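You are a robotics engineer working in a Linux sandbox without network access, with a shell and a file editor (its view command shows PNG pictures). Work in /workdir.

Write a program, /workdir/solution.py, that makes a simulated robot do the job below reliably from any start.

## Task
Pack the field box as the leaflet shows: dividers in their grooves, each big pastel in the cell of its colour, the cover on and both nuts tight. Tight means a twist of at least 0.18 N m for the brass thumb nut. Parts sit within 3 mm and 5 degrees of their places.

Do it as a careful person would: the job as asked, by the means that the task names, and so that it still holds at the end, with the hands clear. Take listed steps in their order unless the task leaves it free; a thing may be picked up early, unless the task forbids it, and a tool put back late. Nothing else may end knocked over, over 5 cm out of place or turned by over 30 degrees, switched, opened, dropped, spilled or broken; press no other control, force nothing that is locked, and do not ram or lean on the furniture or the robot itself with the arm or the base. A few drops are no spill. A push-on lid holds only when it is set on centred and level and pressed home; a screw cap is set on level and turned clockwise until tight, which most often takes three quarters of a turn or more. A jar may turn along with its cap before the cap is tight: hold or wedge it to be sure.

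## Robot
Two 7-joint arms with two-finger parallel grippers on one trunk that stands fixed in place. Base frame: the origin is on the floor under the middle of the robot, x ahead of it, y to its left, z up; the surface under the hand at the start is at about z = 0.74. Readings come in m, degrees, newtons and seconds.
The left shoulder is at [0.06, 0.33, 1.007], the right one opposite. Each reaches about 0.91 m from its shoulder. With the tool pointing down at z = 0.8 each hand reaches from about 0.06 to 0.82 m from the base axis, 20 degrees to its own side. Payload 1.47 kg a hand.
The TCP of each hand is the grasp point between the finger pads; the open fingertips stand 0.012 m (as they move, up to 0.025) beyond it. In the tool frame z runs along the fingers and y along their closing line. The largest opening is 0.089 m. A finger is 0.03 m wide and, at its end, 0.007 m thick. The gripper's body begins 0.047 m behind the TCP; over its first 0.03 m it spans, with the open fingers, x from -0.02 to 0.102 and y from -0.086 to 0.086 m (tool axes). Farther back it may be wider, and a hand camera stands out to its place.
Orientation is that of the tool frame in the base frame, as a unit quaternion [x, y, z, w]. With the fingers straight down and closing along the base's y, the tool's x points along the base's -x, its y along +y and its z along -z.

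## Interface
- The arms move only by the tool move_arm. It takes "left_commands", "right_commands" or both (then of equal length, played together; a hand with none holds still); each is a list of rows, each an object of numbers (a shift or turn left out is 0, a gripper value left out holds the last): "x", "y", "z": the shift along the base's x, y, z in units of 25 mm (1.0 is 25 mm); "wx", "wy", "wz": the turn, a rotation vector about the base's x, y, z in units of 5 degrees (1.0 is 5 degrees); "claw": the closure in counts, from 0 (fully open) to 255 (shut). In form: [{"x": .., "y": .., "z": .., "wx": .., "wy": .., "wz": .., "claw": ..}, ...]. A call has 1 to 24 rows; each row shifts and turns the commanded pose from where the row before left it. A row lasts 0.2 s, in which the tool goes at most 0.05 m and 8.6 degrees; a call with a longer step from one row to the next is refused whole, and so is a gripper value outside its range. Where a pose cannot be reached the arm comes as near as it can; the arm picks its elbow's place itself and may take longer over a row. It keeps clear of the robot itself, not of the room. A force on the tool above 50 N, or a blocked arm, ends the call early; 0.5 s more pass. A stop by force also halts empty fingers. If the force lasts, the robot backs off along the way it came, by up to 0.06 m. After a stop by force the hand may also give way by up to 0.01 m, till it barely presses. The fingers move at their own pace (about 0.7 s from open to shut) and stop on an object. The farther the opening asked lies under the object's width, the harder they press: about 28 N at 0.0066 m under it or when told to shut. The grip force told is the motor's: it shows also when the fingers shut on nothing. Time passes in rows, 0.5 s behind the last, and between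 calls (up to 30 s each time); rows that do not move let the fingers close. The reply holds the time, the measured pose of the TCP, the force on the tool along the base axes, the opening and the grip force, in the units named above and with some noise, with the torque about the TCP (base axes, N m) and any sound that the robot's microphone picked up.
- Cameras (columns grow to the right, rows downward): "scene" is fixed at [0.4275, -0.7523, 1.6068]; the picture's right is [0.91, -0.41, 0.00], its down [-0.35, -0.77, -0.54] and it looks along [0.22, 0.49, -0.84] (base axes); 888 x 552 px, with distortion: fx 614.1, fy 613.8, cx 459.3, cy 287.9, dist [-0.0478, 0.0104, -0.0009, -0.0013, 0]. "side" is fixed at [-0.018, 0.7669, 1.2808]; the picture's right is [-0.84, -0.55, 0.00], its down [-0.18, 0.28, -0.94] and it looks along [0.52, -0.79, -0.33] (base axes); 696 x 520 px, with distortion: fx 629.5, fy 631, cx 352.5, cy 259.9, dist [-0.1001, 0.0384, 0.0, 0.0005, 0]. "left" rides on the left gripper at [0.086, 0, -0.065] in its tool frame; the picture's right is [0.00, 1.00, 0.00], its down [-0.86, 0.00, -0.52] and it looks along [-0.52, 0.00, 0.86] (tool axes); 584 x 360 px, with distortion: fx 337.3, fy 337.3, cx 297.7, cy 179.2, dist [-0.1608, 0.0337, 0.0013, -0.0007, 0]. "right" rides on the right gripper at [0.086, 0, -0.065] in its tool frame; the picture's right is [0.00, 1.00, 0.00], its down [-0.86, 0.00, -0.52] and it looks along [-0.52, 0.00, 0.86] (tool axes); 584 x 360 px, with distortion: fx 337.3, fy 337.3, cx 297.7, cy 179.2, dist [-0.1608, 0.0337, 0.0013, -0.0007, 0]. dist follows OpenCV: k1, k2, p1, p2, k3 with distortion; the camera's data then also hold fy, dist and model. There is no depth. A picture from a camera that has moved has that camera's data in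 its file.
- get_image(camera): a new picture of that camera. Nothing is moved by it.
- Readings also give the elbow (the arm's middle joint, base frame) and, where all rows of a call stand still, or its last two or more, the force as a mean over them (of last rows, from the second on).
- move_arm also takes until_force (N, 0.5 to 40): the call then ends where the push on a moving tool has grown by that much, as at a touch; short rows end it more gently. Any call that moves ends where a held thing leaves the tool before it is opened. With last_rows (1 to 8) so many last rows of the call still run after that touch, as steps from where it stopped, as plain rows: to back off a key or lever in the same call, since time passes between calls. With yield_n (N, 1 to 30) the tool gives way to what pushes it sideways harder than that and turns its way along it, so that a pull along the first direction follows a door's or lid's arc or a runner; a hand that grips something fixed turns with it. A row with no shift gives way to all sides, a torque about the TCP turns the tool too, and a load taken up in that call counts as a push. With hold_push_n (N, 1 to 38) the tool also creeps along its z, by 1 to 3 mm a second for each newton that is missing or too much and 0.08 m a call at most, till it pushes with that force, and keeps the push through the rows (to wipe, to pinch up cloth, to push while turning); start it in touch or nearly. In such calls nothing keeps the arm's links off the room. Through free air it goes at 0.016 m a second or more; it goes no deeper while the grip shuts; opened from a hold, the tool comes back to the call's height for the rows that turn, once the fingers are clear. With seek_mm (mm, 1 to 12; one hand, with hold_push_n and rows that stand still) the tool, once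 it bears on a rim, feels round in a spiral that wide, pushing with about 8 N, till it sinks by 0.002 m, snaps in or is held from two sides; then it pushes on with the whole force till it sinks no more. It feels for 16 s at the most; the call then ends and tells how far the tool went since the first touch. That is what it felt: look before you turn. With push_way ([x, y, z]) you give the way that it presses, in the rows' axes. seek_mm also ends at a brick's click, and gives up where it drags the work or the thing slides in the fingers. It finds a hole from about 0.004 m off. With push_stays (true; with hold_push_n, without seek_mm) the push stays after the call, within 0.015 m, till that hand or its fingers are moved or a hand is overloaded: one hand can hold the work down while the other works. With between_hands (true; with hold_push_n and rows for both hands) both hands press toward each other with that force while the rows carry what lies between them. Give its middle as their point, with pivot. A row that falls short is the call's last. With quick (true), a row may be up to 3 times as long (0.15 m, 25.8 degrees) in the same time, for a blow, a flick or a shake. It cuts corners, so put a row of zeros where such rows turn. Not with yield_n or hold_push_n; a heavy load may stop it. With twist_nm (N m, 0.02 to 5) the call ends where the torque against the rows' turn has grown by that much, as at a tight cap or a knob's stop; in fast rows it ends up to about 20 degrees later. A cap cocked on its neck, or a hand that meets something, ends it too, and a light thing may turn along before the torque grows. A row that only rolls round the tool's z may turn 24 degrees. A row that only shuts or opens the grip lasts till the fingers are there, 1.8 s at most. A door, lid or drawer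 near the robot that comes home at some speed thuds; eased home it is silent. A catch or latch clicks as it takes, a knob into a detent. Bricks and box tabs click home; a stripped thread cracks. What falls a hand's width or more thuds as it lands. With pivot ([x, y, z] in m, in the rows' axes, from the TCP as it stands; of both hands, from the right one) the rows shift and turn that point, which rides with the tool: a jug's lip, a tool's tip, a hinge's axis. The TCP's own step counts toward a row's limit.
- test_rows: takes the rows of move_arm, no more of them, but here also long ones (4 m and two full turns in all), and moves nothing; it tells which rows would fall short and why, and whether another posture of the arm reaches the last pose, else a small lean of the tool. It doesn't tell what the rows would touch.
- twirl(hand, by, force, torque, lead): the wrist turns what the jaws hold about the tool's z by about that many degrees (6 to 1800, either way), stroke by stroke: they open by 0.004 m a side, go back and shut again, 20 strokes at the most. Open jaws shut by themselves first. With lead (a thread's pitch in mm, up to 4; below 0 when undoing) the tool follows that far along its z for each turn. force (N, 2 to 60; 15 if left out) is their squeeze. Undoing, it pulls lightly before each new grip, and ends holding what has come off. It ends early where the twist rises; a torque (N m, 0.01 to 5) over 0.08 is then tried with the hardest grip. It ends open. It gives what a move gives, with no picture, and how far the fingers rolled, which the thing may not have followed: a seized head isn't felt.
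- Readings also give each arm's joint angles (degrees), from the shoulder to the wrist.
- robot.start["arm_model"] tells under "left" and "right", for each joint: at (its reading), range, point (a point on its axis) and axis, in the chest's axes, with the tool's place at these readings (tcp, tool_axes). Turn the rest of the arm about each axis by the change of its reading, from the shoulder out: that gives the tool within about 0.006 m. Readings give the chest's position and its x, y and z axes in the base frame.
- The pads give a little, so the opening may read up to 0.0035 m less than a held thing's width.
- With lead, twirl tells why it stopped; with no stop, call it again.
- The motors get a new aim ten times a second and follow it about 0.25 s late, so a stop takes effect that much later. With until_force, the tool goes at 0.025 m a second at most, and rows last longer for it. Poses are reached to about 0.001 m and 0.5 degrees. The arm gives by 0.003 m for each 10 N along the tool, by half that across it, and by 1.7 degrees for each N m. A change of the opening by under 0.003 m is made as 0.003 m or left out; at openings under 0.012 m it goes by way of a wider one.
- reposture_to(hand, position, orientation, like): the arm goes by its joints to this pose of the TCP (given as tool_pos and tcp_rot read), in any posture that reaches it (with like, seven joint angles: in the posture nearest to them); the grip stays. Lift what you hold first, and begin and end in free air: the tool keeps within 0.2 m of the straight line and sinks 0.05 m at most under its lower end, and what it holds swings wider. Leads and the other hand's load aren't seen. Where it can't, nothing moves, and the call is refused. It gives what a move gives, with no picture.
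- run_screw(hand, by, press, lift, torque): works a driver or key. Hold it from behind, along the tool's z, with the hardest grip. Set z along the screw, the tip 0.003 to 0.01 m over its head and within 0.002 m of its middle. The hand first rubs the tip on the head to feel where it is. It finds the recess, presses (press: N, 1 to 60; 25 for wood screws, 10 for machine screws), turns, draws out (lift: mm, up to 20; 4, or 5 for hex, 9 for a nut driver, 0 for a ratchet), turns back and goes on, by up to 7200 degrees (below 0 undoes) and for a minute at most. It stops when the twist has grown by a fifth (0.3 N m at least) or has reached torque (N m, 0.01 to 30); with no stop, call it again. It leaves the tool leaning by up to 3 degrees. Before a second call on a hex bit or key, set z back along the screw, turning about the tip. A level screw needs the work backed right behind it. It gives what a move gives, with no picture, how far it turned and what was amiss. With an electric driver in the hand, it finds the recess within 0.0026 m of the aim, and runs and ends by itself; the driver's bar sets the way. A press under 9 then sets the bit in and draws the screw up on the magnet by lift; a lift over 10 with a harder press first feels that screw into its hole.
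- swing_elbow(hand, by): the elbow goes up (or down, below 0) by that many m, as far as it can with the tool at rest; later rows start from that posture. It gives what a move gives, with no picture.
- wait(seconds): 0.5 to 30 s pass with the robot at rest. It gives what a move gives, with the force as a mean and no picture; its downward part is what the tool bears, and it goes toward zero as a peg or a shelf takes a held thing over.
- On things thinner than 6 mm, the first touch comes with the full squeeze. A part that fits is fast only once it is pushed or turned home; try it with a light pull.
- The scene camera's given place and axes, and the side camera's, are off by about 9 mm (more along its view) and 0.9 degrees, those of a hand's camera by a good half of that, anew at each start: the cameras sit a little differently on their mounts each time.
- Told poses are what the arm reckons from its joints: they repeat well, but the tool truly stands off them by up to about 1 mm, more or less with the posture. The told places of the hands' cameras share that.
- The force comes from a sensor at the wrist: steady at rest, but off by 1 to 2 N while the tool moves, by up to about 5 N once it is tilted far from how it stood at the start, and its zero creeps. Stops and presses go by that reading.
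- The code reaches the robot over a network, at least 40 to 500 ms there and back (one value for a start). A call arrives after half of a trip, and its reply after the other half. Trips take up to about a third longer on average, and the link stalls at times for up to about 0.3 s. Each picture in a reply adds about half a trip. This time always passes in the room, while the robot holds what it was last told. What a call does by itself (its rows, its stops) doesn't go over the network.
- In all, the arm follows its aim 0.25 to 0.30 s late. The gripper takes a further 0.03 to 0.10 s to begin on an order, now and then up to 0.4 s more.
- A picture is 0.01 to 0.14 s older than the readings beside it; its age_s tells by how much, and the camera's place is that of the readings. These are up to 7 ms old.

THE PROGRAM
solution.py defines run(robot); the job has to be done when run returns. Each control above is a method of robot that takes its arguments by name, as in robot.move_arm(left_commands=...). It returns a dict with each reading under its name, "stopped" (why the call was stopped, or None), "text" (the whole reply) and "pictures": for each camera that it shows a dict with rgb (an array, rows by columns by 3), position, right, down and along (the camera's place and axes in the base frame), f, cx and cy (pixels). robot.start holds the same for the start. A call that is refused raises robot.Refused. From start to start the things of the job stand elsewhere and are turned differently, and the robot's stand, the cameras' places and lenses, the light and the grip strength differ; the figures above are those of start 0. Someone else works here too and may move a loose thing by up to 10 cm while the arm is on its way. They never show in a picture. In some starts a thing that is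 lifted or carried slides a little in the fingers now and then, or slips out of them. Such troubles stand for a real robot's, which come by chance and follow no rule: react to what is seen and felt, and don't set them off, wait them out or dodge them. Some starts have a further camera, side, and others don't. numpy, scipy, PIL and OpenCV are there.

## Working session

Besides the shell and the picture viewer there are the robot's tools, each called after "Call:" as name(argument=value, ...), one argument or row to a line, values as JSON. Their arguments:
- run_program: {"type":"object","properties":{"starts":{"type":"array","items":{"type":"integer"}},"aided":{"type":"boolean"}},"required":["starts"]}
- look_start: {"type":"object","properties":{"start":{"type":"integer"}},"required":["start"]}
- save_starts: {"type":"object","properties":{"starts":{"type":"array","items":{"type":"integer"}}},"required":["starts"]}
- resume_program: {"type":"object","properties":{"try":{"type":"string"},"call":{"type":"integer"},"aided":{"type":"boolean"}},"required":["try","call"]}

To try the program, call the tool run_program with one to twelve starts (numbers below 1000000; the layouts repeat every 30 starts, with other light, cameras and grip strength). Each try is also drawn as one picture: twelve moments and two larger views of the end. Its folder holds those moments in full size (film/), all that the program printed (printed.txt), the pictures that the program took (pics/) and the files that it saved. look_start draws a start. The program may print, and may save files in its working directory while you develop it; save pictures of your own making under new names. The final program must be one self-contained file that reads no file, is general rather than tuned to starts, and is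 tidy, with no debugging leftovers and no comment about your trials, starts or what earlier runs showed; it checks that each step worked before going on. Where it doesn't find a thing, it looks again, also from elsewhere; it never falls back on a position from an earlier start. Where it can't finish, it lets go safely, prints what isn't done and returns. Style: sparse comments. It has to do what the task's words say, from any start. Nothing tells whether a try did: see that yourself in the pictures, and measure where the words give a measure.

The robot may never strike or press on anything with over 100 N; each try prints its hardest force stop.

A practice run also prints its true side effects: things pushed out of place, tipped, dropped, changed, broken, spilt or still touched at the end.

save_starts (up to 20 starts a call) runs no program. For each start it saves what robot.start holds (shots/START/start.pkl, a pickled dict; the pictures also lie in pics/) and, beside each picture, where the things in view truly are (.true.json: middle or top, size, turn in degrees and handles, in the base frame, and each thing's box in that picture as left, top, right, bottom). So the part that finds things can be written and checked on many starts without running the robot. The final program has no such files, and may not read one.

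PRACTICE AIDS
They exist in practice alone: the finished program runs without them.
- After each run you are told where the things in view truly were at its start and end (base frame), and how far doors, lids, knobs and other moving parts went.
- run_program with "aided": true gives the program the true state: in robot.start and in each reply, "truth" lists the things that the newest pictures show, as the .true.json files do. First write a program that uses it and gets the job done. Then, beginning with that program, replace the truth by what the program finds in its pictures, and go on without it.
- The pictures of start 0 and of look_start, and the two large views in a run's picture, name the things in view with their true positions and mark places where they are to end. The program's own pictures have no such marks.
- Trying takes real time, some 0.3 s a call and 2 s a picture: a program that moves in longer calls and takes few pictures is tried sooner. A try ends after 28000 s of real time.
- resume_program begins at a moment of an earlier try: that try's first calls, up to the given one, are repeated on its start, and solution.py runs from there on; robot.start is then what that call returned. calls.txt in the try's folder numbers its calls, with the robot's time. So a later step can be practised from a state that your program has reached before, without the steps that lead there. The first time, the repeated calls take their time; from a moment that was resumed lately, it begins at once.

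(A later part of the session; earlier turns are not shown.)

```bash
cd /workdir; wc -l src/*.py; cat src/a_geo.py src/b_arm.py
```

```text
   85 src/a_geo.py
  145 src/b_arm.py
  139 src/c_shapes.py
  239 src/d_view.py
   60 src/e_site.py
  231 src/f_parts.py
  582 src/g_job.py
 1481 total
"""Packs the field box: dividers, pastels, cover and nuts, guided by the right hand's camera."""
import contextlib
import copy
import functools
import itertools
from collections import namedtuple

import cv2
import numpy as np
from scipy.optimize import linear_sum_assignment
from scipy.spatial import ConvexHull
from scipy.spatial.transform import Rotation

MM = 0.001
X, Y, Z = np.eye(3)


class Trouble(Exception):
    """A step did not work."""


# ---------------------------------------------------------------- frames

def frame(place=(0, 0, 0), turn=np.eye(3)):
    T = np.eye(4)
    T[:3, :3], T[:3, 3] = turn, place
    return T


def spin(axis, degrees):
    return Rotation.from_rotvec(np.radians(degrees) * np.asarray(axis, float)).as_matrix()


def twist(v):
    return frame(v[:3], Rotation.from_rotvec(v[3:]).as_matrix())


def untwist(T):
    return np.r_[T[:3, 3], Rotation.from_matrix(T[:3, :3]).as_rotvec()]


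def inverse(T):
    return frame(-T[:3, 3] @ T[:3, :3], T[:3, :3].T)


def apply(T, points):
    return np.asarray(points) @ T[:3, :3].T + T[:3, 3]


def shifted(T, by):
    return frame(T[:3, 3] + by, T[:3, :3])


def turned(T, yaw):
    return T @ frame(turn=spin(Z, yaw))


def apart(A, B):
    return np.linalg.norm(A[:3, 3] - B[:3, 3])


def unit(v):
    return v / np.maximum(np.linalg.norm(v, axis=-1, keepdims=True), 1e-12)


def heading(v):
    return np.degrees(np.arctan2(v[1], v[0]))


def wrapped(degrees, period=360):
    return (degrees + period / 2) % period - period / 2


def angle(a, b):
    return np.degrees(np.arctan2(np.linalg.norm(np.cross(a, b)), np.dot(a, b)))


def bend(a, b):
    """The shortest turn that takes direction a to direction b."""
    return spin(unit(np.cross(a, b)), angle(a, b))


def attitude(yaw, lean=0.0, roll=0.0):
    """Fingers down, camera on the side `yaw`; `lean` swings the fingertips towards that side."""
    return spin(Z, yaw) @ spin(Y, -lean) @ spin(X, roll) @ np.diag([1.0, -1.0, -1.0])


# ---------------------------------------------------------------- the arm

SHOULDER = np.array([0.06, -0.33, 1.007])
WIDTHS = np.array([0, 5.6, 11.6, 22.8, 32.8, 46.7, 68, 88.7]) * MM
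COUNTS = [255, 240, 220, 190, 160, 120, 60, 0]
TIPS = np.array([24.4, 25.2, 25.5, 25.2, 24.9, 23.4, 19.3, 12.4]) * MM
OPEN = WIDTHS[-1]


def tip(width):
    """How far the fingertips stand beyond the TCP."""
    return np.interp(width, WIDTHS, TIPS)


def claw(width):
    return {"claw": float(np.interp(width, WIDTHS, COUNTS))}


def azimuth(point):
    return heading(point - SHOULDER)


def swivel(T):
    """How far the hand is turned from facing away from the shoulder."""
    return wrapped(heading(bend(T[:3, 2], -Z) @ T[:3, 0]) - azimuth(T[:3, 3]))


def lean_and_yaw(T):
    """Splits an attitude so that blending two of them keeps the last joint in its range."""
    return np.r_[Rotation.from_matrix(bend(-Z, T[:3, 2])).as_rotvec(degrees=True), swivel(T) + azimuth(T[:3, 3])]


def reachable(T):
    """Whether the arm gets there with its elbow up and its wrist bent well away from straight."""
    down = T[:3, 2]
    flange = T[:3, 3] - 0.247 * down - SHOULDER
    wrist = flange - 0.076 * unit(flange - flange @ down * down)
    span = np.linalg.norm(wrist)
    if not 0.17 < span < 0.642 or abs(swivel(T)) > 150:
        return False
    forearm = angle(wrist, -Z) - np.degrees(np.arccos((span ** 2 + 0.0346) / (0.702 * span))) - 12
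    return np.degrees(np.arctan2(down @ unit(wrist * (1, 1, 0)), -down[2])) < forearm - 15


class Arm:
    def __init__(self, robot, side):
        self.robot, self.side, self.holding = robot, side, None
        self.note(robot.start)

    def read(self, name):
        return self.reply[f"{self.side}_{name}"]

    def note(self, reply):
        self.reply = reply
        self.T = frame(self.read("tool_pos"), Rotation.from_quat(self.read("tcp_rot")).as_matrix())
        self.width = self.read("gripper_width")

    def call(self, control, **arguments):
        """Tells why the call was stopped, if it was."""
        try:
            self.note(getattr(self.robot, control)(**arguments))
        except self.robot.Refused as refusal:
            raise Trouble(str(refusal)) from refusal
        if self.holding and self.width < self.holding / 2:
            self.holding = None
            raise Trouble("it slipped out of the fingers")
        return self.reply.get("stopped")

    def run(self, plan, **options):
        """Plays the rows that `plan` gives for the present pose; tells whether a touch ended them."""
        for _ in range(8):
            rows = plan()
            stopped = self.call("move_arm", **{f"{self.side}_commands": rows[:24]}, **options)
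            if "left the tool" in (stopped or ""):
                self.weigh()
            elif stopped and options:
                return True
            elif stopped:
                raise Trouble(stopped)
            elif len(rows) <= 24:
                return False
        raise Trouble("the arm does not get there")

    def rows(self, T, width, step):
        shift = T[:3, 3] - self.T[:3, 3]
        a, b = lean_and_yaw(self.T), lean_and_yaw(T)
        n = int(np.ceil(max(np.linalg.norm(shift) / step, np.linalg.norm(b - a) / 8, 1)))
        turns = [spin(v[:3], 1) @ attitude(v[3]) for v in np.linspace(a, b, n + 1)]
        rows = []
        for before, after in zip(turns, turns[1:]):
            turn = Rotation.from_matrix(after @ before.T).as_rotvec(degrees=True)
            rows.append(dict(zip(("x", "y", "z", "wx", "wy", "wz"), map(float, np.r_[shift / n / 0.025, turn / 5]))))
        if width is not None:
            rows[0].update(claw(width))
        return rows + [{"x": 0.0}] * (step > 5 * MM)

    def move(self, T, width=None, step=30 * MM, **options):
        return self.run(lambda: self.rows(T, width, step), **options)

    def steer(self, T, points, tolerance):
        """Brings these points of the tool's frame over where T has them; joints that stick make it take a few tries."""
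        for _ in range(10):
            if np.abs(apply(self.T, points) - apply(T, points))[:, :2].max() < tolerance:
                return
            self.move(self.T @ twist(0.6 * untwist(inverse(self.T) @ T)), step=3 * MM)

    def lower(self, height, force, step=MM):
        """Feels straight down to that height."""
        return self.feel(shifted(self.T, (height - self.T[2, 3]) * Z), force, step)

    def feel(self, T, force=2.5, step=MM):
        return self.move(T, step=step, until_force=force)

    def weigh(self):
        """The upward force on the resting hand."""
        self.call("wait", seconds=0.5)
        return self.read("ft_force")[2]

    def rise(self, by, step=10 * MM):
        self.move(shifted(self.T, by * Z), step=step)

    def grip(self, width):
        self.holding = None
        self.run(lambda: [claw(width)])

    def seize(self, width):
        """Shuts the fingers on something that wide."""
        opening = self.width
        self.grip(0)
        if not max(width - 4.5 * MM, width / 2) < self.width < width + 2.5 * MM:
            self.grip(opening)
            raise Trouble("the fingers did not close on it")
        self.holding = self.width

    def contorted(self):
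        joints = self.read("joint angles")
        return abs(joints[2]) > 50 or abs(joints[4]) > 90 or joints[5] < 5

    def posture(self, T, joints):
        stopped = self.call("reposture_to", hand=self.side, position=T[:3, 3].tolist(), like=list(map(float, joints)),
                            orientation=Rotation.from_matrix(T[:3, :3]).as_quat().tolist())
        if stopped:
            raise Trouble(stopped)
```

```bash
cd /workdir; cat src/c_shapes.py src/d_view.py
```

```text
# ---------------------------------------------------------------- shapes (sizes in mm)

def block(x, y, z):
    return np.array([x, y, z], float).T * MM


def slab(x, y, z):
    return block((-x, x), (-y, y), z)


def grid_on(bounds, counts):
    return bounds[0] + np.array(list(np.ndindex(*counts))) / (np.array(counts) - 1) * (bounds[1] - bounds[0])


def ring(radius, z, n):
    t = np.arange(n) * 2 * np.pi / n
    return np.c_[radius * np.cos(t), radius * np.sin(t), np.full(n, z)]


def closed(points):
    return [*points, points[0]]


def oblong(x, y, z):
    return closed([(x, y, z), (-x, y, z), (-x, -y, z), (x, -y, z)])


def twice(lines):
    return [np.array(line) * (s, s, 1) for line in lines for s in (1, -1)]


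def hidden(eye, points, blocks):
    """Which points have one of the blocks between themselves and the eye."""
    if not len(blocks):
        return np.zeros(len(points), bool)
    t = (np.asarray(blocks)[:, :, None] - points) / (unit(eye - points) + 1e-9)
    enter, leave = t.min(1).max(2), t.max(1).min(2)
    return ((leave - np.maximum(enter, 0) > 0.3 * MM) & (enter < np.linalg.norm(eye - points, axis=1))).any(0)


class Shape:
    """Short pieces of edge: sharp lines, rims with a known outside, and the hulls of rounded bodies."""

    def __init__(self, lines=(), blocks=(), rounds=(), rims=(), spacing=4.0):
        self.blocks = [b + np.array([[0.05], [-0.05]]) * MM for b in blocks]
        none = np.zeros(3)
        edges = [(a, b, none, none) for line in lines for a, b in zip(line, line[1:])]
        edges += [(a, b, outside, none) for a, b, outside in rims]
        for points in rounds:
            hull = ConvexHull(points)
            for i, j in np.ndindex(len(hull.simplices), 3):
                k = hull.neighbors[i, j]
                one, other = hull.equations[[i, k], :3]
                if i < k and one @ other < 0.9999:
                    edges.append((*points[np.delete(hull.simplices[i], j)], one, other))
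        pieces = []
        for a, b, one, other in np.array(edges, float):
            n = max(1, round(np.linalg.norm(b - a) / spacing))
            pieces += [((a + (b - a) * (i + 0.5) / n) * MM, (b - a) / n / 2 * MM, one, other) for i in range(n)]
        self.points, self.halves, self.one, self.other = np.array(pieces).transpose(1, 0, 2)

    def seen_from(self, eye):
        """The middles and half lengths of the visible pieces, and which way is out on an outline."""
        one, other = (np.sum((eye - self.points) * n, 1) for n in (self.one, self.other))
        keep = np.flatnonzero(one * other <= 0)
        keep = keep[~hidden(eye, self.points[keep], self.blocks)]
        return self.points[keep], self.halves[keep], (self.one + self.other)[keep]


def hand_blocks(width, margin=0.0):
    """The fingers in the tool frame."""
    y, z = width / 2 / MM, tip(width) / MM
    half = [block((-15, 15), (y, y + 7), (z - 40, z)), block((-8, 8), (y, y + 14), (z - 45, z - 9.5)),
            block((-18, 18), (y, y + 30), (-47, z - 41))]
    return [b + [[-margin], [margin]] for b in half + [np.sort(b * (1, -1, 1), 0) for b in half]]


def finger_shape():
    """The outline of the open fingers as the hand camera sees it."""
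    rims = [((11, 44.8, 11.9), (-11, 44.8, 11.9), Z), ((-15.35, 44.8, 6), (-15.35, 44.8, -14.5), -X),
            ((15, 52, 10), (15, 52, -2), Y), ((15, 47.5, 11.2), (15, 50, 11.2), Z), ((8, 58.2, -3), (8, 58.2, -20), Y)]
    return Shape(rims=[np.array(rim) * (1, s, 1) for rim in rims for s in (1, -1)], spacing=1.5)


def box_shape():
    """The origin is the middle of the rim; y runs from stud to stud."""
    notch = ((0, -2.45), (3.5, -2.45), (3.5, 2.45), (0, 2.45))
    side = [(70.1, -86.1, 0), *[(70.1 + d, y + s, 0) for y in (-44, 0, 44) for d, s in notch], (70.1, 86.1, 0),
            *[(-s, 86.1 + d, 0) for d, s in notch], (-70.1, 86.1, 0)]
    corners = [[(79, y, 0), (79, y, -33)] for y in (110, -110)]
    studs = [np.r_[ring(3, 0, 16), ring(3, 19, 16)] + (0, y, 0) for y in (100, -100)]
    return Shape(twice([side, *corners]) + [oblong(79, 110, 0)], [slab(79, 110, (-33, 0))], studs)


def divider_shapes(half, notches, rim, stand):
    """The divider, its ends and notches alone, and the divider between the battens of its stand.

    The origin is the middle of the top edge; x runs along it. The notches are cut into the edge at height `rim`.
    """
    back = -25 - rim
    stops = [-half, *[x + s for x in notches for s in (-2.5, 2.5)], half]
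    teeth = list(zip(stops[::2], stops[1::2]))
    blocks = [slab(half, 2, sorted((back, -12.5)))] + [block(t, (-2, 2), sorted((rim, -12.5))) for t in teeth]
    edges = [[(a, y, z), (b, y, z)] for a, b, z in [(*t, rim) for t in teeth] + [(-half, half, back)] for y in (2, -2)]
    marks = [closed([(x, 2, rim), (x, -2, rim), (x, -2, z), (x, 2, z)]) for x in stops for z in [back if abs(x) == half else -12.5]]
    battens = [[(-stand, y, -17), (stand, y, -17)] for y in (10.5, -10.5)]
    return (Shape(edges + marks, blocks), Shape(marks, blocks, spacing=1.4),
            Shape(edges + marks + battens, blocks + [slab(stand, 10.5, (-26, -17))]))


def cover_shape():
    """The origin is the middle of the plate's top; y runs from hole to hole."""
    holes = [closed(ring(3.9, 0, 16) + (0, y, 0)) for y in (99.8, -99.8)]
    handle = np.array(oblong(7.4, 39.4, 0) + oblong(7.4, 39.4, 26), float)
    return Shape([oblong(78.7, 110, 0), *holes], [slab(7, 39, (0, 25))], [handle])


def pastel_shape():
    """x runs along it."""
    rings = [ring(r, s * x, 24) for r, x in ((11.2, 26.5), (8.2, 29.7)) for s in (1, -1)]
    return Shape(rounds=[np.concatenate(rings)[:, [2, 0, 1]]], spacing=3)


def nut_shape():
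    """The origin is its middle; z points from the boss to the top face."""
    drums = ((12.8, (-3.5, 7.5)), (7.9, (-7.5, -3.5)))
    lines = [closed(ring(r, z, n)) for r, z, n in ((3.1, 7.5, 12), (3.1, -7.5, 12), (12.8, 7.5, 24), (7.9, -7.5, 16))]
    blocks = [slab(x * r, y * r, z) for r, z in drums for x, y in ((0.92, 0.38), (0.7, 0.7), (0.38, 0.92))]
    return Shape(lines, blocks, [np.r_[ring(r, z[0], 24), ring(r, z[1], 24)] for r, z in drums], spacing=3)


def stud_shape():
    """The part that stands out of the cover, with the origin where the nut's middle belongs."""
    return Shape([], [slab(20, 20, (-20, -6))], [np.r_[ring(3, -14, 16), ring(3, 4.5, 16), ring(2, 5.5, 16)]], spacing=2)


FINGERS, BOX, STUD = finger_shape(), box_shape(), stud_shape()


# ---------------------------------------------------------------- pictures and edge fitting

MOUNT = frame((0.08625, 0, -0.06381), np.array([[0, -0.85592, -0.51711], [1, 0, 0], [0, -0.51711, 0.85592]]))


# Each stuff's red-green and yellow-blue tint, with the grey board taken as white.
PAINTS = {"green": (-0.69, 0.57), "teal": (-0.91, -0.47), "blue": (-0.28, -1.16), "purple": (0.49, -0.53),
          "yellow": (0.25, 1.04), "orange": (0.92, 1.05), "red": (1.54, 0.79), "brown": (0.51, 0.50)}
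TINTS = {**PAINTS, "brass": (0.35, 0.80), "wood": (0.28, 0.43), "dark wood": (0.32, 0.31), "grey": (0.0, 0.0),
         "cloth": (-0.24, -0.47)}
TABLE_TINT = 0.46


def tint_of(rgb):
    r, g, b = np.moveaxis(rgb / (rgb.mean(-1, keepdims=True) + 0.015), -1, 0)
    return np.stack([r - g, (r + g) / 2 - b], -1)


def sample(image, uv):
    uv = np.asarray(uv, np.float32)
    flat = uv.reshape(len(uv), -1, 2)
    values = cv2.remap(image, flat, None, cv2.INTER_LINEAR, borderMode=cv2.BORDER_REPLICATE)
    return values.reshape(uv.shape[:-1] + image.shape[2:])


class View:
    """A picture of the hand camera with the pose it was taken from."""

    def __init__(self, picture, width, mount=MOUNT, light=(128.0, 1.0)):
        self.rgb = picture["rgb"].astype(np.float32)
        self.image = cv2.GaussianBlur(self.rgb, (0, 0), 0.7)
        axes = Rotation.from_matrix(np.c_[picture["right"], picture["down"], picture["along"]]).as_matrix()
        self.tool = frame(picture["position"], axes) @ inverse(MOUNT)
        self.focal = np.array([picture["f"], picture.get("fy", picture["f"])])
        self.centre = np.array([picture["cx"], picture["cy"]])
        self.dist = np.array(picture.get("dist", np.zeros(5)), float)
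        self.width, self.mount, self.light = width, mount, light
        self.masks = {}

    @property
    def camera(self):
        return self.tool @ self.mount

    def pixels(self, points):
        """Where points in the camera's frame show."""
        x, y = np.clip(np.moveaxis(points[..., :2] / np.maximum(points[..., 2:], MM), -1, 0), -2, 2)
        k1, k2, p1, p2, k3 = self.dist
        r = x * x + y * y
        g = 1 + r * (k1 + r * (k2 + r * k3))
        bent = [x * g + 2 * p1 * x * y + p2 * (r + 2 * x * x), y * g + p1 * (r + 2 * y * y) + 2 * p2 * x * y]
        return np.stack(bent, -1) * self.focal + self.centre

    def project(self, points):
        return self.pixels(apply(inverse(self.camera), points))

    def inside(self, uv, margin=2):
        return ((uv > margin) & (uv < np.array(self.rgb.shape[1::-1]) - 1 - margin)).all(-1)

    def shows(self, points, covers=(), margin=1.5 * MM):
        """Which points are in the picture, behind neither the fingers nor the covers (pose, blocks)."""
        ok = self.inside(self.project(points), 4)
        for T, blocks in [(self.tool, hand_blocks(self.width, margin)), *covers]:
            ok &= ~hidden(apply(inverse(T), self.camera[:3, 3]), apply(inverse(T), points), blocks)
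        return ok

    def clear(self):
        """Where the picture shows the room and not the hand."""
        mask = np.zeros(self.rgb.shape[:2], np.float32)
        mask[1:-1, 1:-1] = 1
        for bounds in hand_blocks(self.width, 1.5 * MM):
            corners = self.project(apply(self.tool, grid_on(bounds, (2, 2, 9))))
            cv2.fillConvexPoly(mask, cv2.convexHull(np.int32(corners)), 0)
        return mask

    def colours(self, points):
        return sample(self.image, self.project(points))[self.shows(points)]

    def like(self, *stuffs, ignore=()):
        """For each pixel, from 0 to 1, how much nearer its tint is to these stuffs' than to any other's."""
        white, gain = self.light
        tint = gain * tint_of(cv2.GaussianBlur(self.rgb, (0, 0), 1.1) / white)
        far = {name: np.hypot(tint[..., 0] - u, tint[..., 1] - v) for name, (u, v) in TINTS.items() if name not in ignore}
        own = np.min([far.pop(stuff) for stuff in stuffs], 0)
        other = np.min(list(far.values()), 0)
        return np.clip((other / (own + other) - 0.25) * 2, 0, 1).astype(np.float32)

    def edges(self, shape, T, reach, covers=(), image=None, margin=1.5 * MM):
        """Seeks each visible piece of edge within `reach` pixels.

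        Returns the pieces, how their pixel offsets change as they move, the offsets and their weights.
        With a one-channel image only steps that fall outwards across the outline count.
        """
        to_camera = inverse(self.camera) @ T
        points, halves, outward = shape.seen_from(inverse(to_camera)[:3, 3])
        ok = self.shows(apply(T, points), covers, margin)
        points, halves, outward = points[ok], halves[ok], outward[ok]
        if not len(points):
            return points, points, np.zeros(0), np.zeros(0)
        uv = self.pixels(apply(to_camera, points))
        slope = np.stack([self.pixels(apply(to_camera, points + 1e-5 * d)) - uv for d in np.eye(3)], 2) / 1e-5
        along = np.einsum("nij,nj->ni", slope, halves)
        normal = unit(along[:, ::-1] * (1, -1))
        normal[np.einsum("ni,nij,nj->n", normal, slope, outward) < 0] *= -1
        steps = np.arange(-reach - 1, reach + 1.1, 0.5)
        grid = (uv[:, None, None] + steps[:, None, None] * normal[:, None, None]
                + np.linspace(-0.7, 0.7, 5)[:, None] * along[:, None, None])
        profile = sample(self.image if image is None else image, grid).mean(2)
        change = profile[:, :-2] - profile[:, 2:]
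        if image is None:
            change = np.linalg.norm(change, axis=2)
            strength = change / (profile[:, 1:-1].mean(2) * 0.08 + 2)
        else:
            strength = change / 0.06
        left, mid, right = change[:, :-2], change[:, 1:-1], change[:, 2:]
        merit = ((mid > left) & (mid >= right)) * strength[:, 1:-1] * np.exp(-(steps[2:-2] / reach) ** 2)
        at = np.arange(len(uv)), merit.argmax(1)
        offset = steps[2:-2][at[1]] + 0.25 * (right[at] - left[at]) / np.maximum(2 * mid[at] - left[at] - right[at], 1e-6)
        weight = np.clip(strength[:, 1:-1][at] - 0.4, 0, 1) * (merit[at] > 0)
        length = np.minimum(np.linalg.norm(along, axis=1) / 2, 1)
        return points, np.einsum("ni,nij->nj", normal, slope), np.where(weight > 0, offset, 99), weight * length


def scan(views, images, centre, radius, size, yaws, count=1, border=8 * MM):
    """The best level poses near the centre for an oblong that is bright in the images, with its contrast to its border."""
    extent = np.hypot(*size) / 2 + 1.5 * border
    pitch = max(1.5 * MM, (radius + extent) / 170)
    ticks = np.arange(-radius - extent, radius + extent, pitch)
    grid = centre + ticks[:, None, None] * X + ticks[:, None] * Y
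    plan = valid = 0
    for view, image in zip(views, images):
        uv = view.project(grid)
        clear = sample(view.clear(), uv)
        plan, valid = plan + sample(image, uv) * clear, valid + clear
    plan, valid = plan / np.maximum(valid, 1), np.minimum(valid, 1)
    reach = int(extent / pitch)
    u, v = np.mgrid[-reach:reach + 1, -reach:reach + 1] * pitch
    scores = []
    for yaw in np.radians(yaws):
        out = np.maximum(np.abs(u * np.cos(yaw) + v * np.sin(yaw)) - size[0] / 2,
                         np.abs(v * np.cos(yaw) - u * np.sin(yaw)) - size[1] / 2)
        means = []
        for part in (out <= 0, (out > 2 * MM) & (out < 2 * MM + border)):
            kernel = (part / part.sum()).astype(np.float32)
            total, seen = (cv2.filter2D(p, -1, kernel, borderType=cv2.BORDER_CONSTANT) for p in (plan, valid))
            means.append((total / np.maximum(seen, 0.05), seen))
        (inner, seen), (outer, _) = means
        scores.append((inner - outer) * np.clip(seen * 2.5 - 1.25, 0, 1))
    top, turn = np.max(scores, 0), np.argmax(scores, 0)
    top[np.linalg.norm(grid - centre, axis=2) > radius] = -1
    found = []
    for _ in range(count):
        at = np.unravel_index(top.argmax(), top.shape)
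        found.append((frame(grid[at], spin(Z, yaws[turn[at]])), float(top[at])))
        top[np.linalg.norm(grid - grid[at], axis=2) < max(min(size), 20 * MM)] = -1
    return found


def motion_rows(points, slopes):
    return np.c_[slopes, np.cross(points, slopes)]


def solve(rows, offsets, weights, drift, spread, scale):
    """A robust step that closes the offsets, held back by a prior of the given spread."""
    step = np.zeros(len(spread))
    for _ in range(4):
        w = weights / (1 + ((offsets - rows @ step) / scale) ** 2) ** 2 / scale ** 2
        step = np.linalg.solve(rows.T * w @ rows + np.diag(spread ** -2.0), rows.T * w @ offsets - drift / spread ** 2)
    return step


def spread(mm, degrees):
    return np.r_[np.broadcast_to(mm, 3) * MM, np.radians(np.broadcast_to(degrees, 3))]


def fit(views, shape, guess, prior, reaches=(8, 5, 3, 2.5, 2.5), images=None, **options):
    """Refines a pose on the edges in the views; returns it and the share of edges that agree.

    With masks as images the outline may be wider or narrower all round.
    """
    T, images = guess, images or [None] * len(views)
    for reach in reaches:
        found = [view.edges(shape, T, reach, image=image, **options) for view, image in zip(views, images)]
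        points, slopes, offsets, weights = map(np.concatenate, zip(*found))
        if len(points) < 8:
            return T, 0.0
        masked = np.repeat([image is not None for image in images], [len(f[0]) for f in found])
        rows = np.c_[motion_rows(points, slopes), masked]
        step = solve(rows, offsets, weights, np.r_[untwist(inverse(guess) @ T), 0], np.r_[prior, 1], reach * 0.35)
        T = T @ twist(step[:6])
    return T, float(np.mean(np.exp(-(offsets - rows @ step) ** 2 / 2) * (weights > 0)))


def ranked(fits):
    return sorted(fits, key=lambda f: -f[1])


def best(fits):
    return ranked(fits)[0]


def mount_rows(view, T, points, slopes):
    to_camera = inverse(view.camera) @ T
    return -motion_rows(apply(to_camera, points), slopes @ to_camera[:3, :3].T)


def mount_from_fingers(views):
    """A first estimate of how the camera sits on the hand, from where the open fingers show."""
    brightest = np.max([v.image.mean(2) for v in views], 0)
    dark = cv2.GaussianBlur((brightest < 0.5 * np.median(brightest)).astype(np.float32), (0, 0), 1.5)
    view = copy.copy(views[0])
    for reach in (60, 40, 25, 12, 6, 4):
        points, slopes, offsets, weights = view.edges(FINGERS, view.tool, reach, image=dark, margin=-2 * MM)
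        rows = mount_rows(view, view.tool, points, slopes)
        drift = untwist(inverse(MOUNT) @ view.mount)
        view.mount = view.mount @ twist(solve(rows, offsets, weights, drift, spread(10, 0.05), reach * 0.5))
    return view.mount


def calibrate(views, T):
    """Fits the camera's mount and the box together, on views from all round and on the open fingers."""
    guess, mount = T, views[0].mount
    prior = np.r_[spread(30, (0.01, 0.01, 10)), spread(15, 2)]
    fingers = copy.copy(views[0])
    fingers.image = np.median([v.image for v in views], 0).astype(np.float32)
    for reach in (10, 8, 6, 4, 3, 2.5, 2.5):
        points, slopes, offset, weight = fingers.edges(FINGERS, fingers.tool, reach, margin=-2 * MM)
        found = [(np.c_[np.zeros((len(points), 6)), mount_rows(fingers, fingers.tool, points, slopes)], offset, 4 * weight)]
        for view in views:
            points, slopes, offset, weight = view.edges(BOX, T, reach, margin=reach * MM)
            found.append((np.c_[motion_rows(points, slopes), mount_rows(view, T, points, slopes)], offset, weight))
        rows, offsets, weights = map(np.concatenate, zip(*found))
        drift = np.r_[untwist(inverse(guess) @ T), untwist(inverse(MOUNT) @ mount)]
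        step = solve(rows, offsets, weights, drift, prior, reach * 0.35)
        T, mount = T @ twist(step[:6]), mount @ twist(step[6:])
        for view in (*views, fingers):
            view.mount = mount
    return mount, T, float(np.mean(np.abs(offsets) < 1.5))
```

```bash
cd /workdir; cat src/e_site.py src/f_parts.py
```

```text
# ---------------------------------------------------------------- the work place

TABLE, BOARD, FLOOR = -44 * MM, -33 * MM, -25 * MM
CELLS = [np.array([x, y, 0]) * MM for x in (36, -36) for y in (66, 22, -22, -66)]
WALLS = [block(x, (-110, 110), (-33, 0)) for x in ((-79, -70), (70, 79))]
WALLS += [block((-79, 79), y, (-33, 0)) for y in ((-110, -86), (86, 110))]
PACKING_BOARD = block((-218, 102), (-380, 380), (-44, -33))
BATTENS, CRADLES = slab(88, 119, (-33, -24)), block((-85, 59), (-357, -154), (-33, -29.5))
STUDS = [block((-3, 3), (y - 3, y + 3), (0, 19)) for y in (100, -100)]


def within(T, bounds, point, margin=0.0):
    xy = apply(inverse(T), point)[:2]
    return (xy > bounds[0, :2] - margin).all() and (xy < bounds[1, :2] + margin).all()


@functools.lru_cache(None)
def hand_points(width):
    body = [block((-20, 38), (-86, 86), (-150, -47)), block((38, 104), (-25, 25), (-90, -47))]
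    counts = [(7, 2, 2), (4, 4, 2), (7, 6, 2)] * 2 + [(4, 9, 2), (5, 3, 2)]
    return np.concatenate([grid_on(bounds, n) for bounds, n in zip(hand_blocks(width) + body, counts)])


class Relief:
    """How high things stand on the table, from blocks given with their poses."""

    def __init__(self, box, solids):
        self.box, self.boxes = box, []
        for T, bounds in solids:
            flat = spin(Z, heading(T[:3, 1]))
            corners = apply(T, grid_on(bounds, (2, 2, 2))) @ flat
            self.boxes.append((flat, corners.min(0), corners.max(0)))

    def heights(self, points, margin=0.0):
        beyond = apply(inverse(self.box), points)[:, 0] - PACKING_BOARD[1, 0] - 5 * MM
        leaflet = 1.9 * np.maximum(beyond, 0)
        heights = self.box[2, 3] + TABLE + leaflet
        for flat, low, high in self.boxes:
            xy = points @ flat[:, :2]
            over = ((xy > low[:2] - margin) & (xy < high[:2] + margin)).all(1)
            heights[over] = np.maximum(heights[over], high[2])
        return heights

    def room(self, T, *widths):
        """How far the hand could sink from this pose before it meets something."""
        points = apply(T, np.concatenate([hand_points(width) for width in widths]))
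        return np.min(points[:, 2] - self.heights(points, 1.5 * MM))


def outlook(point, distance, yaw, lean, aside=0.0):
    """A reachable pose from which the hand camera sees the point."""
    across = unit(np.cross(point - SHOULDER, Z))
    for extra in sorted(range(-20, 45, 4), key=abs):
        turn = spin(across, extra) @ attitude(yaw, lean)
        T = frame(point - turn @ (MOUNT[:3, 3] + distance * MOUNT[:3, 2] + aside * Y), turn)
        if reachable(T):
            return T
    raise Trouble("it is out of reach")


# ---------------------------------------------------------------- the parts

# A way to hold a part: the tool's pose in its frame, whether it can go to its place like that,
# and how much farther the fingers may feel for what it lies on.
Hold = namedtuple("Hold", "cost tool width opening final further")


def hold(cost, tips, turn, width, opening, final=True, further=0):
    tool = frame(np.multiply(tips, MM) - turn[:, 2] * tip(width * MM), turn)
    return Hold(cost, tool, width * MM, opening * MM, final, further * MM)


def dip(lean):
    """How far, in mm, the corner of a leaning fingertip hangs below its middle."""
    return 15 * abs(np.sin(np.radians(lean)))


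def upright(T, axis=0):
    """The same pose with the turn about one of its axes undone: x for a rod, z for a disc."""
    if axis == 0:
        y = unit(np.cross(Z, T[:3, 0]))
        return frame(T[:3, 3], np.c_[T[:3, 0], y, np.cross(T[:3, 0], y)])
    return frame(T[:3, 3], spin(Z, heading(T[:3, 2])) @ spin(Y, angle(T[:3, 2], Z)))


class Part:
    """`target` is its place in the box's frame. From above it shows as an oblong of `size`, `rise` over the board.

    A part that has `strayed` was last seen there, and may now lie anywhere and anyhow.
    """
    yaws, flips, by_colour, least = np.arange(0, 180, 10), (0, 180), False, 0.45

    def __init__(self, name, target):
        self.name, self.target = name, target
        self.pose, self.strayed, self.done = None, None, False

    def solids(self):
        return [(self.pose, bounds) for bounds in self.bulk if self.pose is not None]

    def grasps(self):
        return [(turned(self.pose, flip), way) for flip in self.flips for way in self.holds]

    def masks(self, views):
        for view in views:
            if self.name not in view.masks:
                view.masks[self.name] = self.mask(view)
        return [view.masks[self.name] for view in views]

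    def follow(self, views, T, prior, reaches, **options):
        images = [None] * len(views) + (self.masks(views) if self.by_colour else [])
        return fit((views * 2)[:len(images)], self.shape, T, prior, reaches, images, **options)

    def in_hand(self, view, T):
        return self.follow([view], T, self.play, (14, 9, 6, 4, 3, 2.5))

    def at(self, views, T, **options):
        """Measures it at its place."""
        return self.follow(views, T, self.room, (9, 6, 4, 3, 2.5), **options)

    def levelling(self, T):
        return bend(T[:3, 0], unit(T[:3, 0] * (1, 1, 0)))


def rolled(T, roll):
    """A divider's pose turned about its middle line."""
    return T @ frame(-12.5 * MM * Z, spin(X, roll)) @ frame(12.5 * MM * Z)


class Divider(Part):
    """`rest` is where, in the box's frame, the hand can stand it on the box's top; `home` is its pose in its stand."""
    rise, yaws, least = 10 * MM, np.arange(0, 180, 4), 0.55
    room, slack = spread((3, 3, 4), (2, 3, 2)), spread((2, 1.5, 1.5), (4, 1, 2))
    holds = [hold(i + lean / 10 + (opening < 20), (shift, 0, -14), attitude(0, lean), 4, opening)
             for i, shift in enumerate((22, 28, 34)) for lean in (0, 4, 8) for opening in (20, 13)]
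    holds += [hold(6 + abs(shift) / 30 + abs(roll) / 8 + lean / 20, (shift, 0, dip(lean) - 9), spin(X, roll) @ attitude(0, lean), 4, 20, False)
              for shift in range(-60, 61, 15) for roll in (0, 20, -20, 40, -40) for lean in (0, 12)]
    holds += [hold(4 + abs(shift - 12) / 40 + lean / 10 + abs(roll) / 10 + (opening < 40) / 2,
                   spin(X, side) @ (shift, 0, dip(lean)) - 12.5 * Z, spin(X, side + roll) @ attitude(0, lean), 25, opening, False, 3)
              for shift in range(-24, 61, 12) for side in (90, -90) for roll in (0, 15, -15, 30, -30)
              for lean in (0, 8, 16) for opening in (40, 31)]

    def __init__(self, name, target, rest, half, notches, rim, stand):
        super().__init__(name, target)
        self.shape, self.marks, self.standing = divider_shapes(half, notches, rim, stand)
        self.size, self.bulk = ((half + stand) * MM, 20 * MM), [slab(half, 2, (-25, 0))]
        self.guides = block((-half, half), (0, 0), (-25, -25))
        self.stand, self.home, self.rest = slab(stand, 10.5, (-25, -17)), None, np.multiply(rest, MM)
        self.by_end = hold(0, (17 - half, 0, -12.5), attitude(180, -90), 4, 40)

    def mask(self, view):
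        return view.like("wood", "dark wood", "brown")

    def slide(self, views, T, reach, **options):
        """Seeks its ends and notches along its length."""
        guesses = [T @ frame(x * MM * X) for x in sorted(range(-reach, reach + 1, 3), key=abs)]
        return best(fit(views, self.marks, guess, spread((3, 0.001, 0.001), 0.001), (5, 3, 2), **options) for guess in guesses)

    def measure(self, views, T, ground):
        guesses = [T @ frame((0, y * MM, 15 * MM), spin(Z, yaw)) for y in (0, -3, 3, -6, 6) for yaw in (0, -2, 2)]
        T, _ = best(fit(views, self.standing, guess, spread((0.01, 3, 0.5), (0.01, 0.01, 2)), (5, 3, 2.5)) for guess in guesses)
        T, ends = self.slide(views, T, 33, covers=[(T, [self.stand])])
        T, edges = fit(views, self.standing, T, spread((0.01, 2, 1), (0.01, 0.01, 1)), (4, 3, 2.5))
        return self.slide(views, T, 0, covers=[(T, [self.stand])])[0], edges * min(1, 0.3 + ends)

    def tumbled(self, views, T, ground, **options):
        guesses = [rolled(T @ frame(turn=spin(Y, pitch)) @ frame(12.5 * MM * Z), roll) for roll in (90, 45, 0, -45) for pitch in (0, 12, -12)]
        rough = ranked(self.follow(views, guess, spread((0.01, 8, 8), (20, 10, 10)), (14, 9, 6, 4), **options) for guess in guesses)
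        fits = []
        for (T, _), roll in itertools.product(rough[:2], (0, 180)):
            T, _ = self.slide(views, rolled(T, roll), 36, **options)
            T, edges = self.follow(views, T, spread(2, (10, 2, 2)), (4, 3, 2.5), **options)
            T, ends = self.slide(views, T, 0, **options)
            fits.append((T, np.sqrt(edges * ends)))
        return best(fits)

    def in_hand(self, view, T):
        T, _ = fit([view], self.shape, T, spread((0.01, 0.5, 0.01), (0.2, 0.01, 0.5)), (6, 4, 2.5))
        return self.slide([view], T, 12)


def pastel_holds():
    holds = []
    for lean, roll, depth, opening in itertools.product((18, 12, 6, 0, 26, -8, -16), (0, 8, -8, 16, -16, 24, -24), (2.5, 1), (34, 27)):
        cost = abs(lean - 18) / 30 + abs(roll) / 10 + (2.5 - depth) * 0.4 + (opening < 34) * 0.7
        turn = spin(X, roll) @ attitude(0, lean)
        tips = spin(X, roll) @ (lean / 3, 0, dip(lean) / 2 - depth)
        holds += [hold(cost + abs(shift) / 12 + 4 * bool(roll), shift * X + tips, turn, 22.5, opening, not roll and abs(shift) < 10)
                  for shift in (0, 7, -7, 14, -14, 22, -22)]
        if abs(roll) < 10:
            turn = attitude(90, lean, roll)
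            holds += [hold(cost + 8, shift * Y + depth * turn[:, 2], turn, 60, opening + 38, False) for shift in (0, 5, -5, 9, -9)]
    return holds


class Pastel(Part):
    shape, size, rise, bulk = pastel_shape(), (56 * MM, 20 * MM), 9.5 * MM, [slab(30, 11.2, (-10, 11))]
    play, room = spread((5, 0.5, 0.01), (0.01, 0.01, 1)), spread((4, 3, 0.5), (0.01, 0.01, 6))
    slack, by_colour, holds = spread((2.2, 2.2, 5), (999, 999, 3.8)), True, pastel_holds()
    pinches = [hold(0, (12 * np.sign(lean), 0, dip(lean) + 3), attitude(0, lean), 20.5, 24.5) for lean in (28, 22, -24, 16)]

    def __init__(self, colour, target):
        super().__init__(colour + " pastel", target)
        self.colour = colour

    def mask(self, view):
        return view.like(self.colour, ignore=["brass"])

    def measure(self, views, T, ground, **options):
        T, _ = fit(views, self.shape, T, spread(10, (0.01, 15, 10)), (20, 14, 9, 6), self.masks(views), **options)
        T, _ = self.follow(views, upright(T), spread(5, (0.01, 15, 5)), (5, 4, 3), **options)
        ends = apply(T, (-27 * MM * X, 27 * MM * X))
        rest = ground(ends) + self.rise
        ends[:, 2] = np.where(ends[:, 2] < rest + 2 * MM, rest, ends[:, 2])
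        T = upright(frame(ends.mean(0), bend(X, ends[1] - ends[0])))
        return self.follow(views, T, spread((3, 3, 0.01), (0.01, 0.01, 3)), (4, 3, 2.5), **options)

    def tumbled(self, views, T, ground, **options):
        return best(self.measure(views, T @ frame(turn=spin(Y, pitch)), ground, **options) for pitch in (0, 25, -25, 55, -55))

    def in_hand(self, view, T):
        """Its round ends show only a clear slide."""
        seen, agreement = super().in_hand(view, T)
        return seen if apart(seen, T) > 2.5 * MM else T, agreement

    def at(self, views, T, **options):
        return best(self.follow(views, T @ frame(y * MM * Y), self.room, (9, 6, 4, 3, 2.5), **options) for y in (0, -4, 4, -8, 8))


class Cover(Part):
    shape, size, rise = cover_shape(), (18 * MM, 80 * MM), 26 * MM
    guides = block((0, 0), (-100, 100), (-6, -6))
    bulk, yaws = [slab(79, 110, (-6, 0)), slab(7.5, 40, (0, 26))], np.arange(0, 180, 6)
    play, room, slack = spread((3, 1, 1.5), (1, 3, 1)), spread(5, 3), spread((2.5, 2.5, 1.5), (0.8, 1.2, 2))
    holds = [hold(abs(lean - 22) / 10, (0, 0, 15) + 8 * attitude(0, lean)[:, 2], attitude(0, lean), 80, 89) for lean in range(4, 47, 6)]

    def mask(self, view):
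        level = view.image.mean(2) + 1
        around = cv2.morphologyEx(level, cv2.MORPH_CLOSE, np.ones((61, 61)))
        return 1 - view.like("wood", "brass") * np.clip(level / around * 5 - 3.2, 0, 1)

    def measure(self, views, T, ground):
        guesses = [T @ frame((x * MM, y * MM, -20 * MM)) for x, y in ((0, 0), (6, 0), (-6, 0), (0, 6), (0, -6))]
        fits = [self.follow(views, guess, spread((10, 10, 1), (0.5, 0.5, 5)), (16, 10, 6, 4)) for guess in guesses]
        return self.follow(views, best(fits)[0], spread(3, 2), (4, 3, 2.5))

    def tumbled(self, views, T, ground, **options):
        guesses = [T @ frame(turn=spin(X, a) @ spin(Y, b)) @ frame((0, y * MM, -20 * MM))
                   for a in (0, 8, -8, 16, -16) for b in (0, 10, -10, 20, -20) for y in (-5, 5)]
        fits = [self.follow(views, guess, spread(8, 6), (20, 14, 9, 6, 4)) for guess in guesses]
        return best(self.follow(views, T, spread(3, 2), (6, 4, 3, 2.5)) for T, _ in ranked(fits)[:4])


class Nut(Part):
    shape, size, rise, bulk = nut_shape(), (20 * MM, 20 * MM), 6 * MM, [slab(12.8, 12.8, (-7.5, 7.5))]
    yaws, flips, guides = [0], range(0, 360, 15), block((0,), (0,), (-7.5,))
    play, room, slack = spread((2, 0.5, 0.01), 0.01), spread(4, (4, 4, 0.01)), spread((2.5, 2.5, 1.5), (5, 5, 999))
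    holds = [hold(abs(shift) / 3 + (4.5 - depth) + (opening < 38), (shift, 0, -depth), attitude(0), 25.5, opening, abs(shift) < 10)
             for shift in (0, 4, -4, 8, -8, 12, -12) for depth in (4.5, 3, 1.5) for opening in (38, 31)]
    righting = [hold(max(lean - 55, -30 - lean, 0) / 5 + abs(lean) / 50 + abs(shift) / 4 + (6 - depth) / 2 + (opening < 38),
                     2 * Z + attitude(0, lean) @ (shift, 0, depth), attitude(0, lean), 25.5, opening, False)
                for lean in range(-175, 180, 7) for shift in (0, 4, -4, 8, -8) for depth in (6, 3) for opening in (38, 31)]
    turning = hold(0, (0, 0, -3), attitude(0), 25.5, 34)

    def grasps(self):
        if angle(self.pose[:3, 2], Z) < 1:
            return super().grasps()
        return [(turned(self.pose, flip), way) for flip in (0, 180) for way in self.righting]

    def mask(self, view):
        white = view.rgb / view.light[0]
        glare = np.clip((view.rgb[..., :2].min(2) - 215) / 20, 0, 1) * np.clip((tint_of(white)[..., 1] - 0.04) / 0.08, 0, 1)
        return np.maximum(view.like("brass", ignore=["yellow"]), glare).astype(np.float32)

    def measure(self, views, T, ground, **options):
        masks = self.masks(views)
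        turns = [np.eye(3), spin(X, 180)] + [spin(Z, a) @ spin(Y, t) for t in (35, 85, 135) for a in range(0, 360, 45)]
        fits = []
        for turn in turns:
            rough, _ = fit(views, self.shape, frame(T[:3, 3], turn), spread(8, (25, 25, 0.01)), (16, 10, 6), masks, **options)
            fits.append(self.follow(views, rough, spread(3, (15, 15, 0.01)), (4, 3, 2.5), **options))
        T, agreement = best(self.follow(views, T, spread(3, (15, 15, 0.01)), (5, 3, 2.5), **options) for T, _ in ranked(fits)[:4])
        if angle(T[:3, 2], Z) < 10:
            return self.follow(views, frame(T[:3, 3]), spread(2, 0.0001), (4, 3, 2.5), **options)
        return upright(T, 2), agreement

    tumbled = measure

    def levelling(self, T):
        return bend(T[:3, 2], Z)
```

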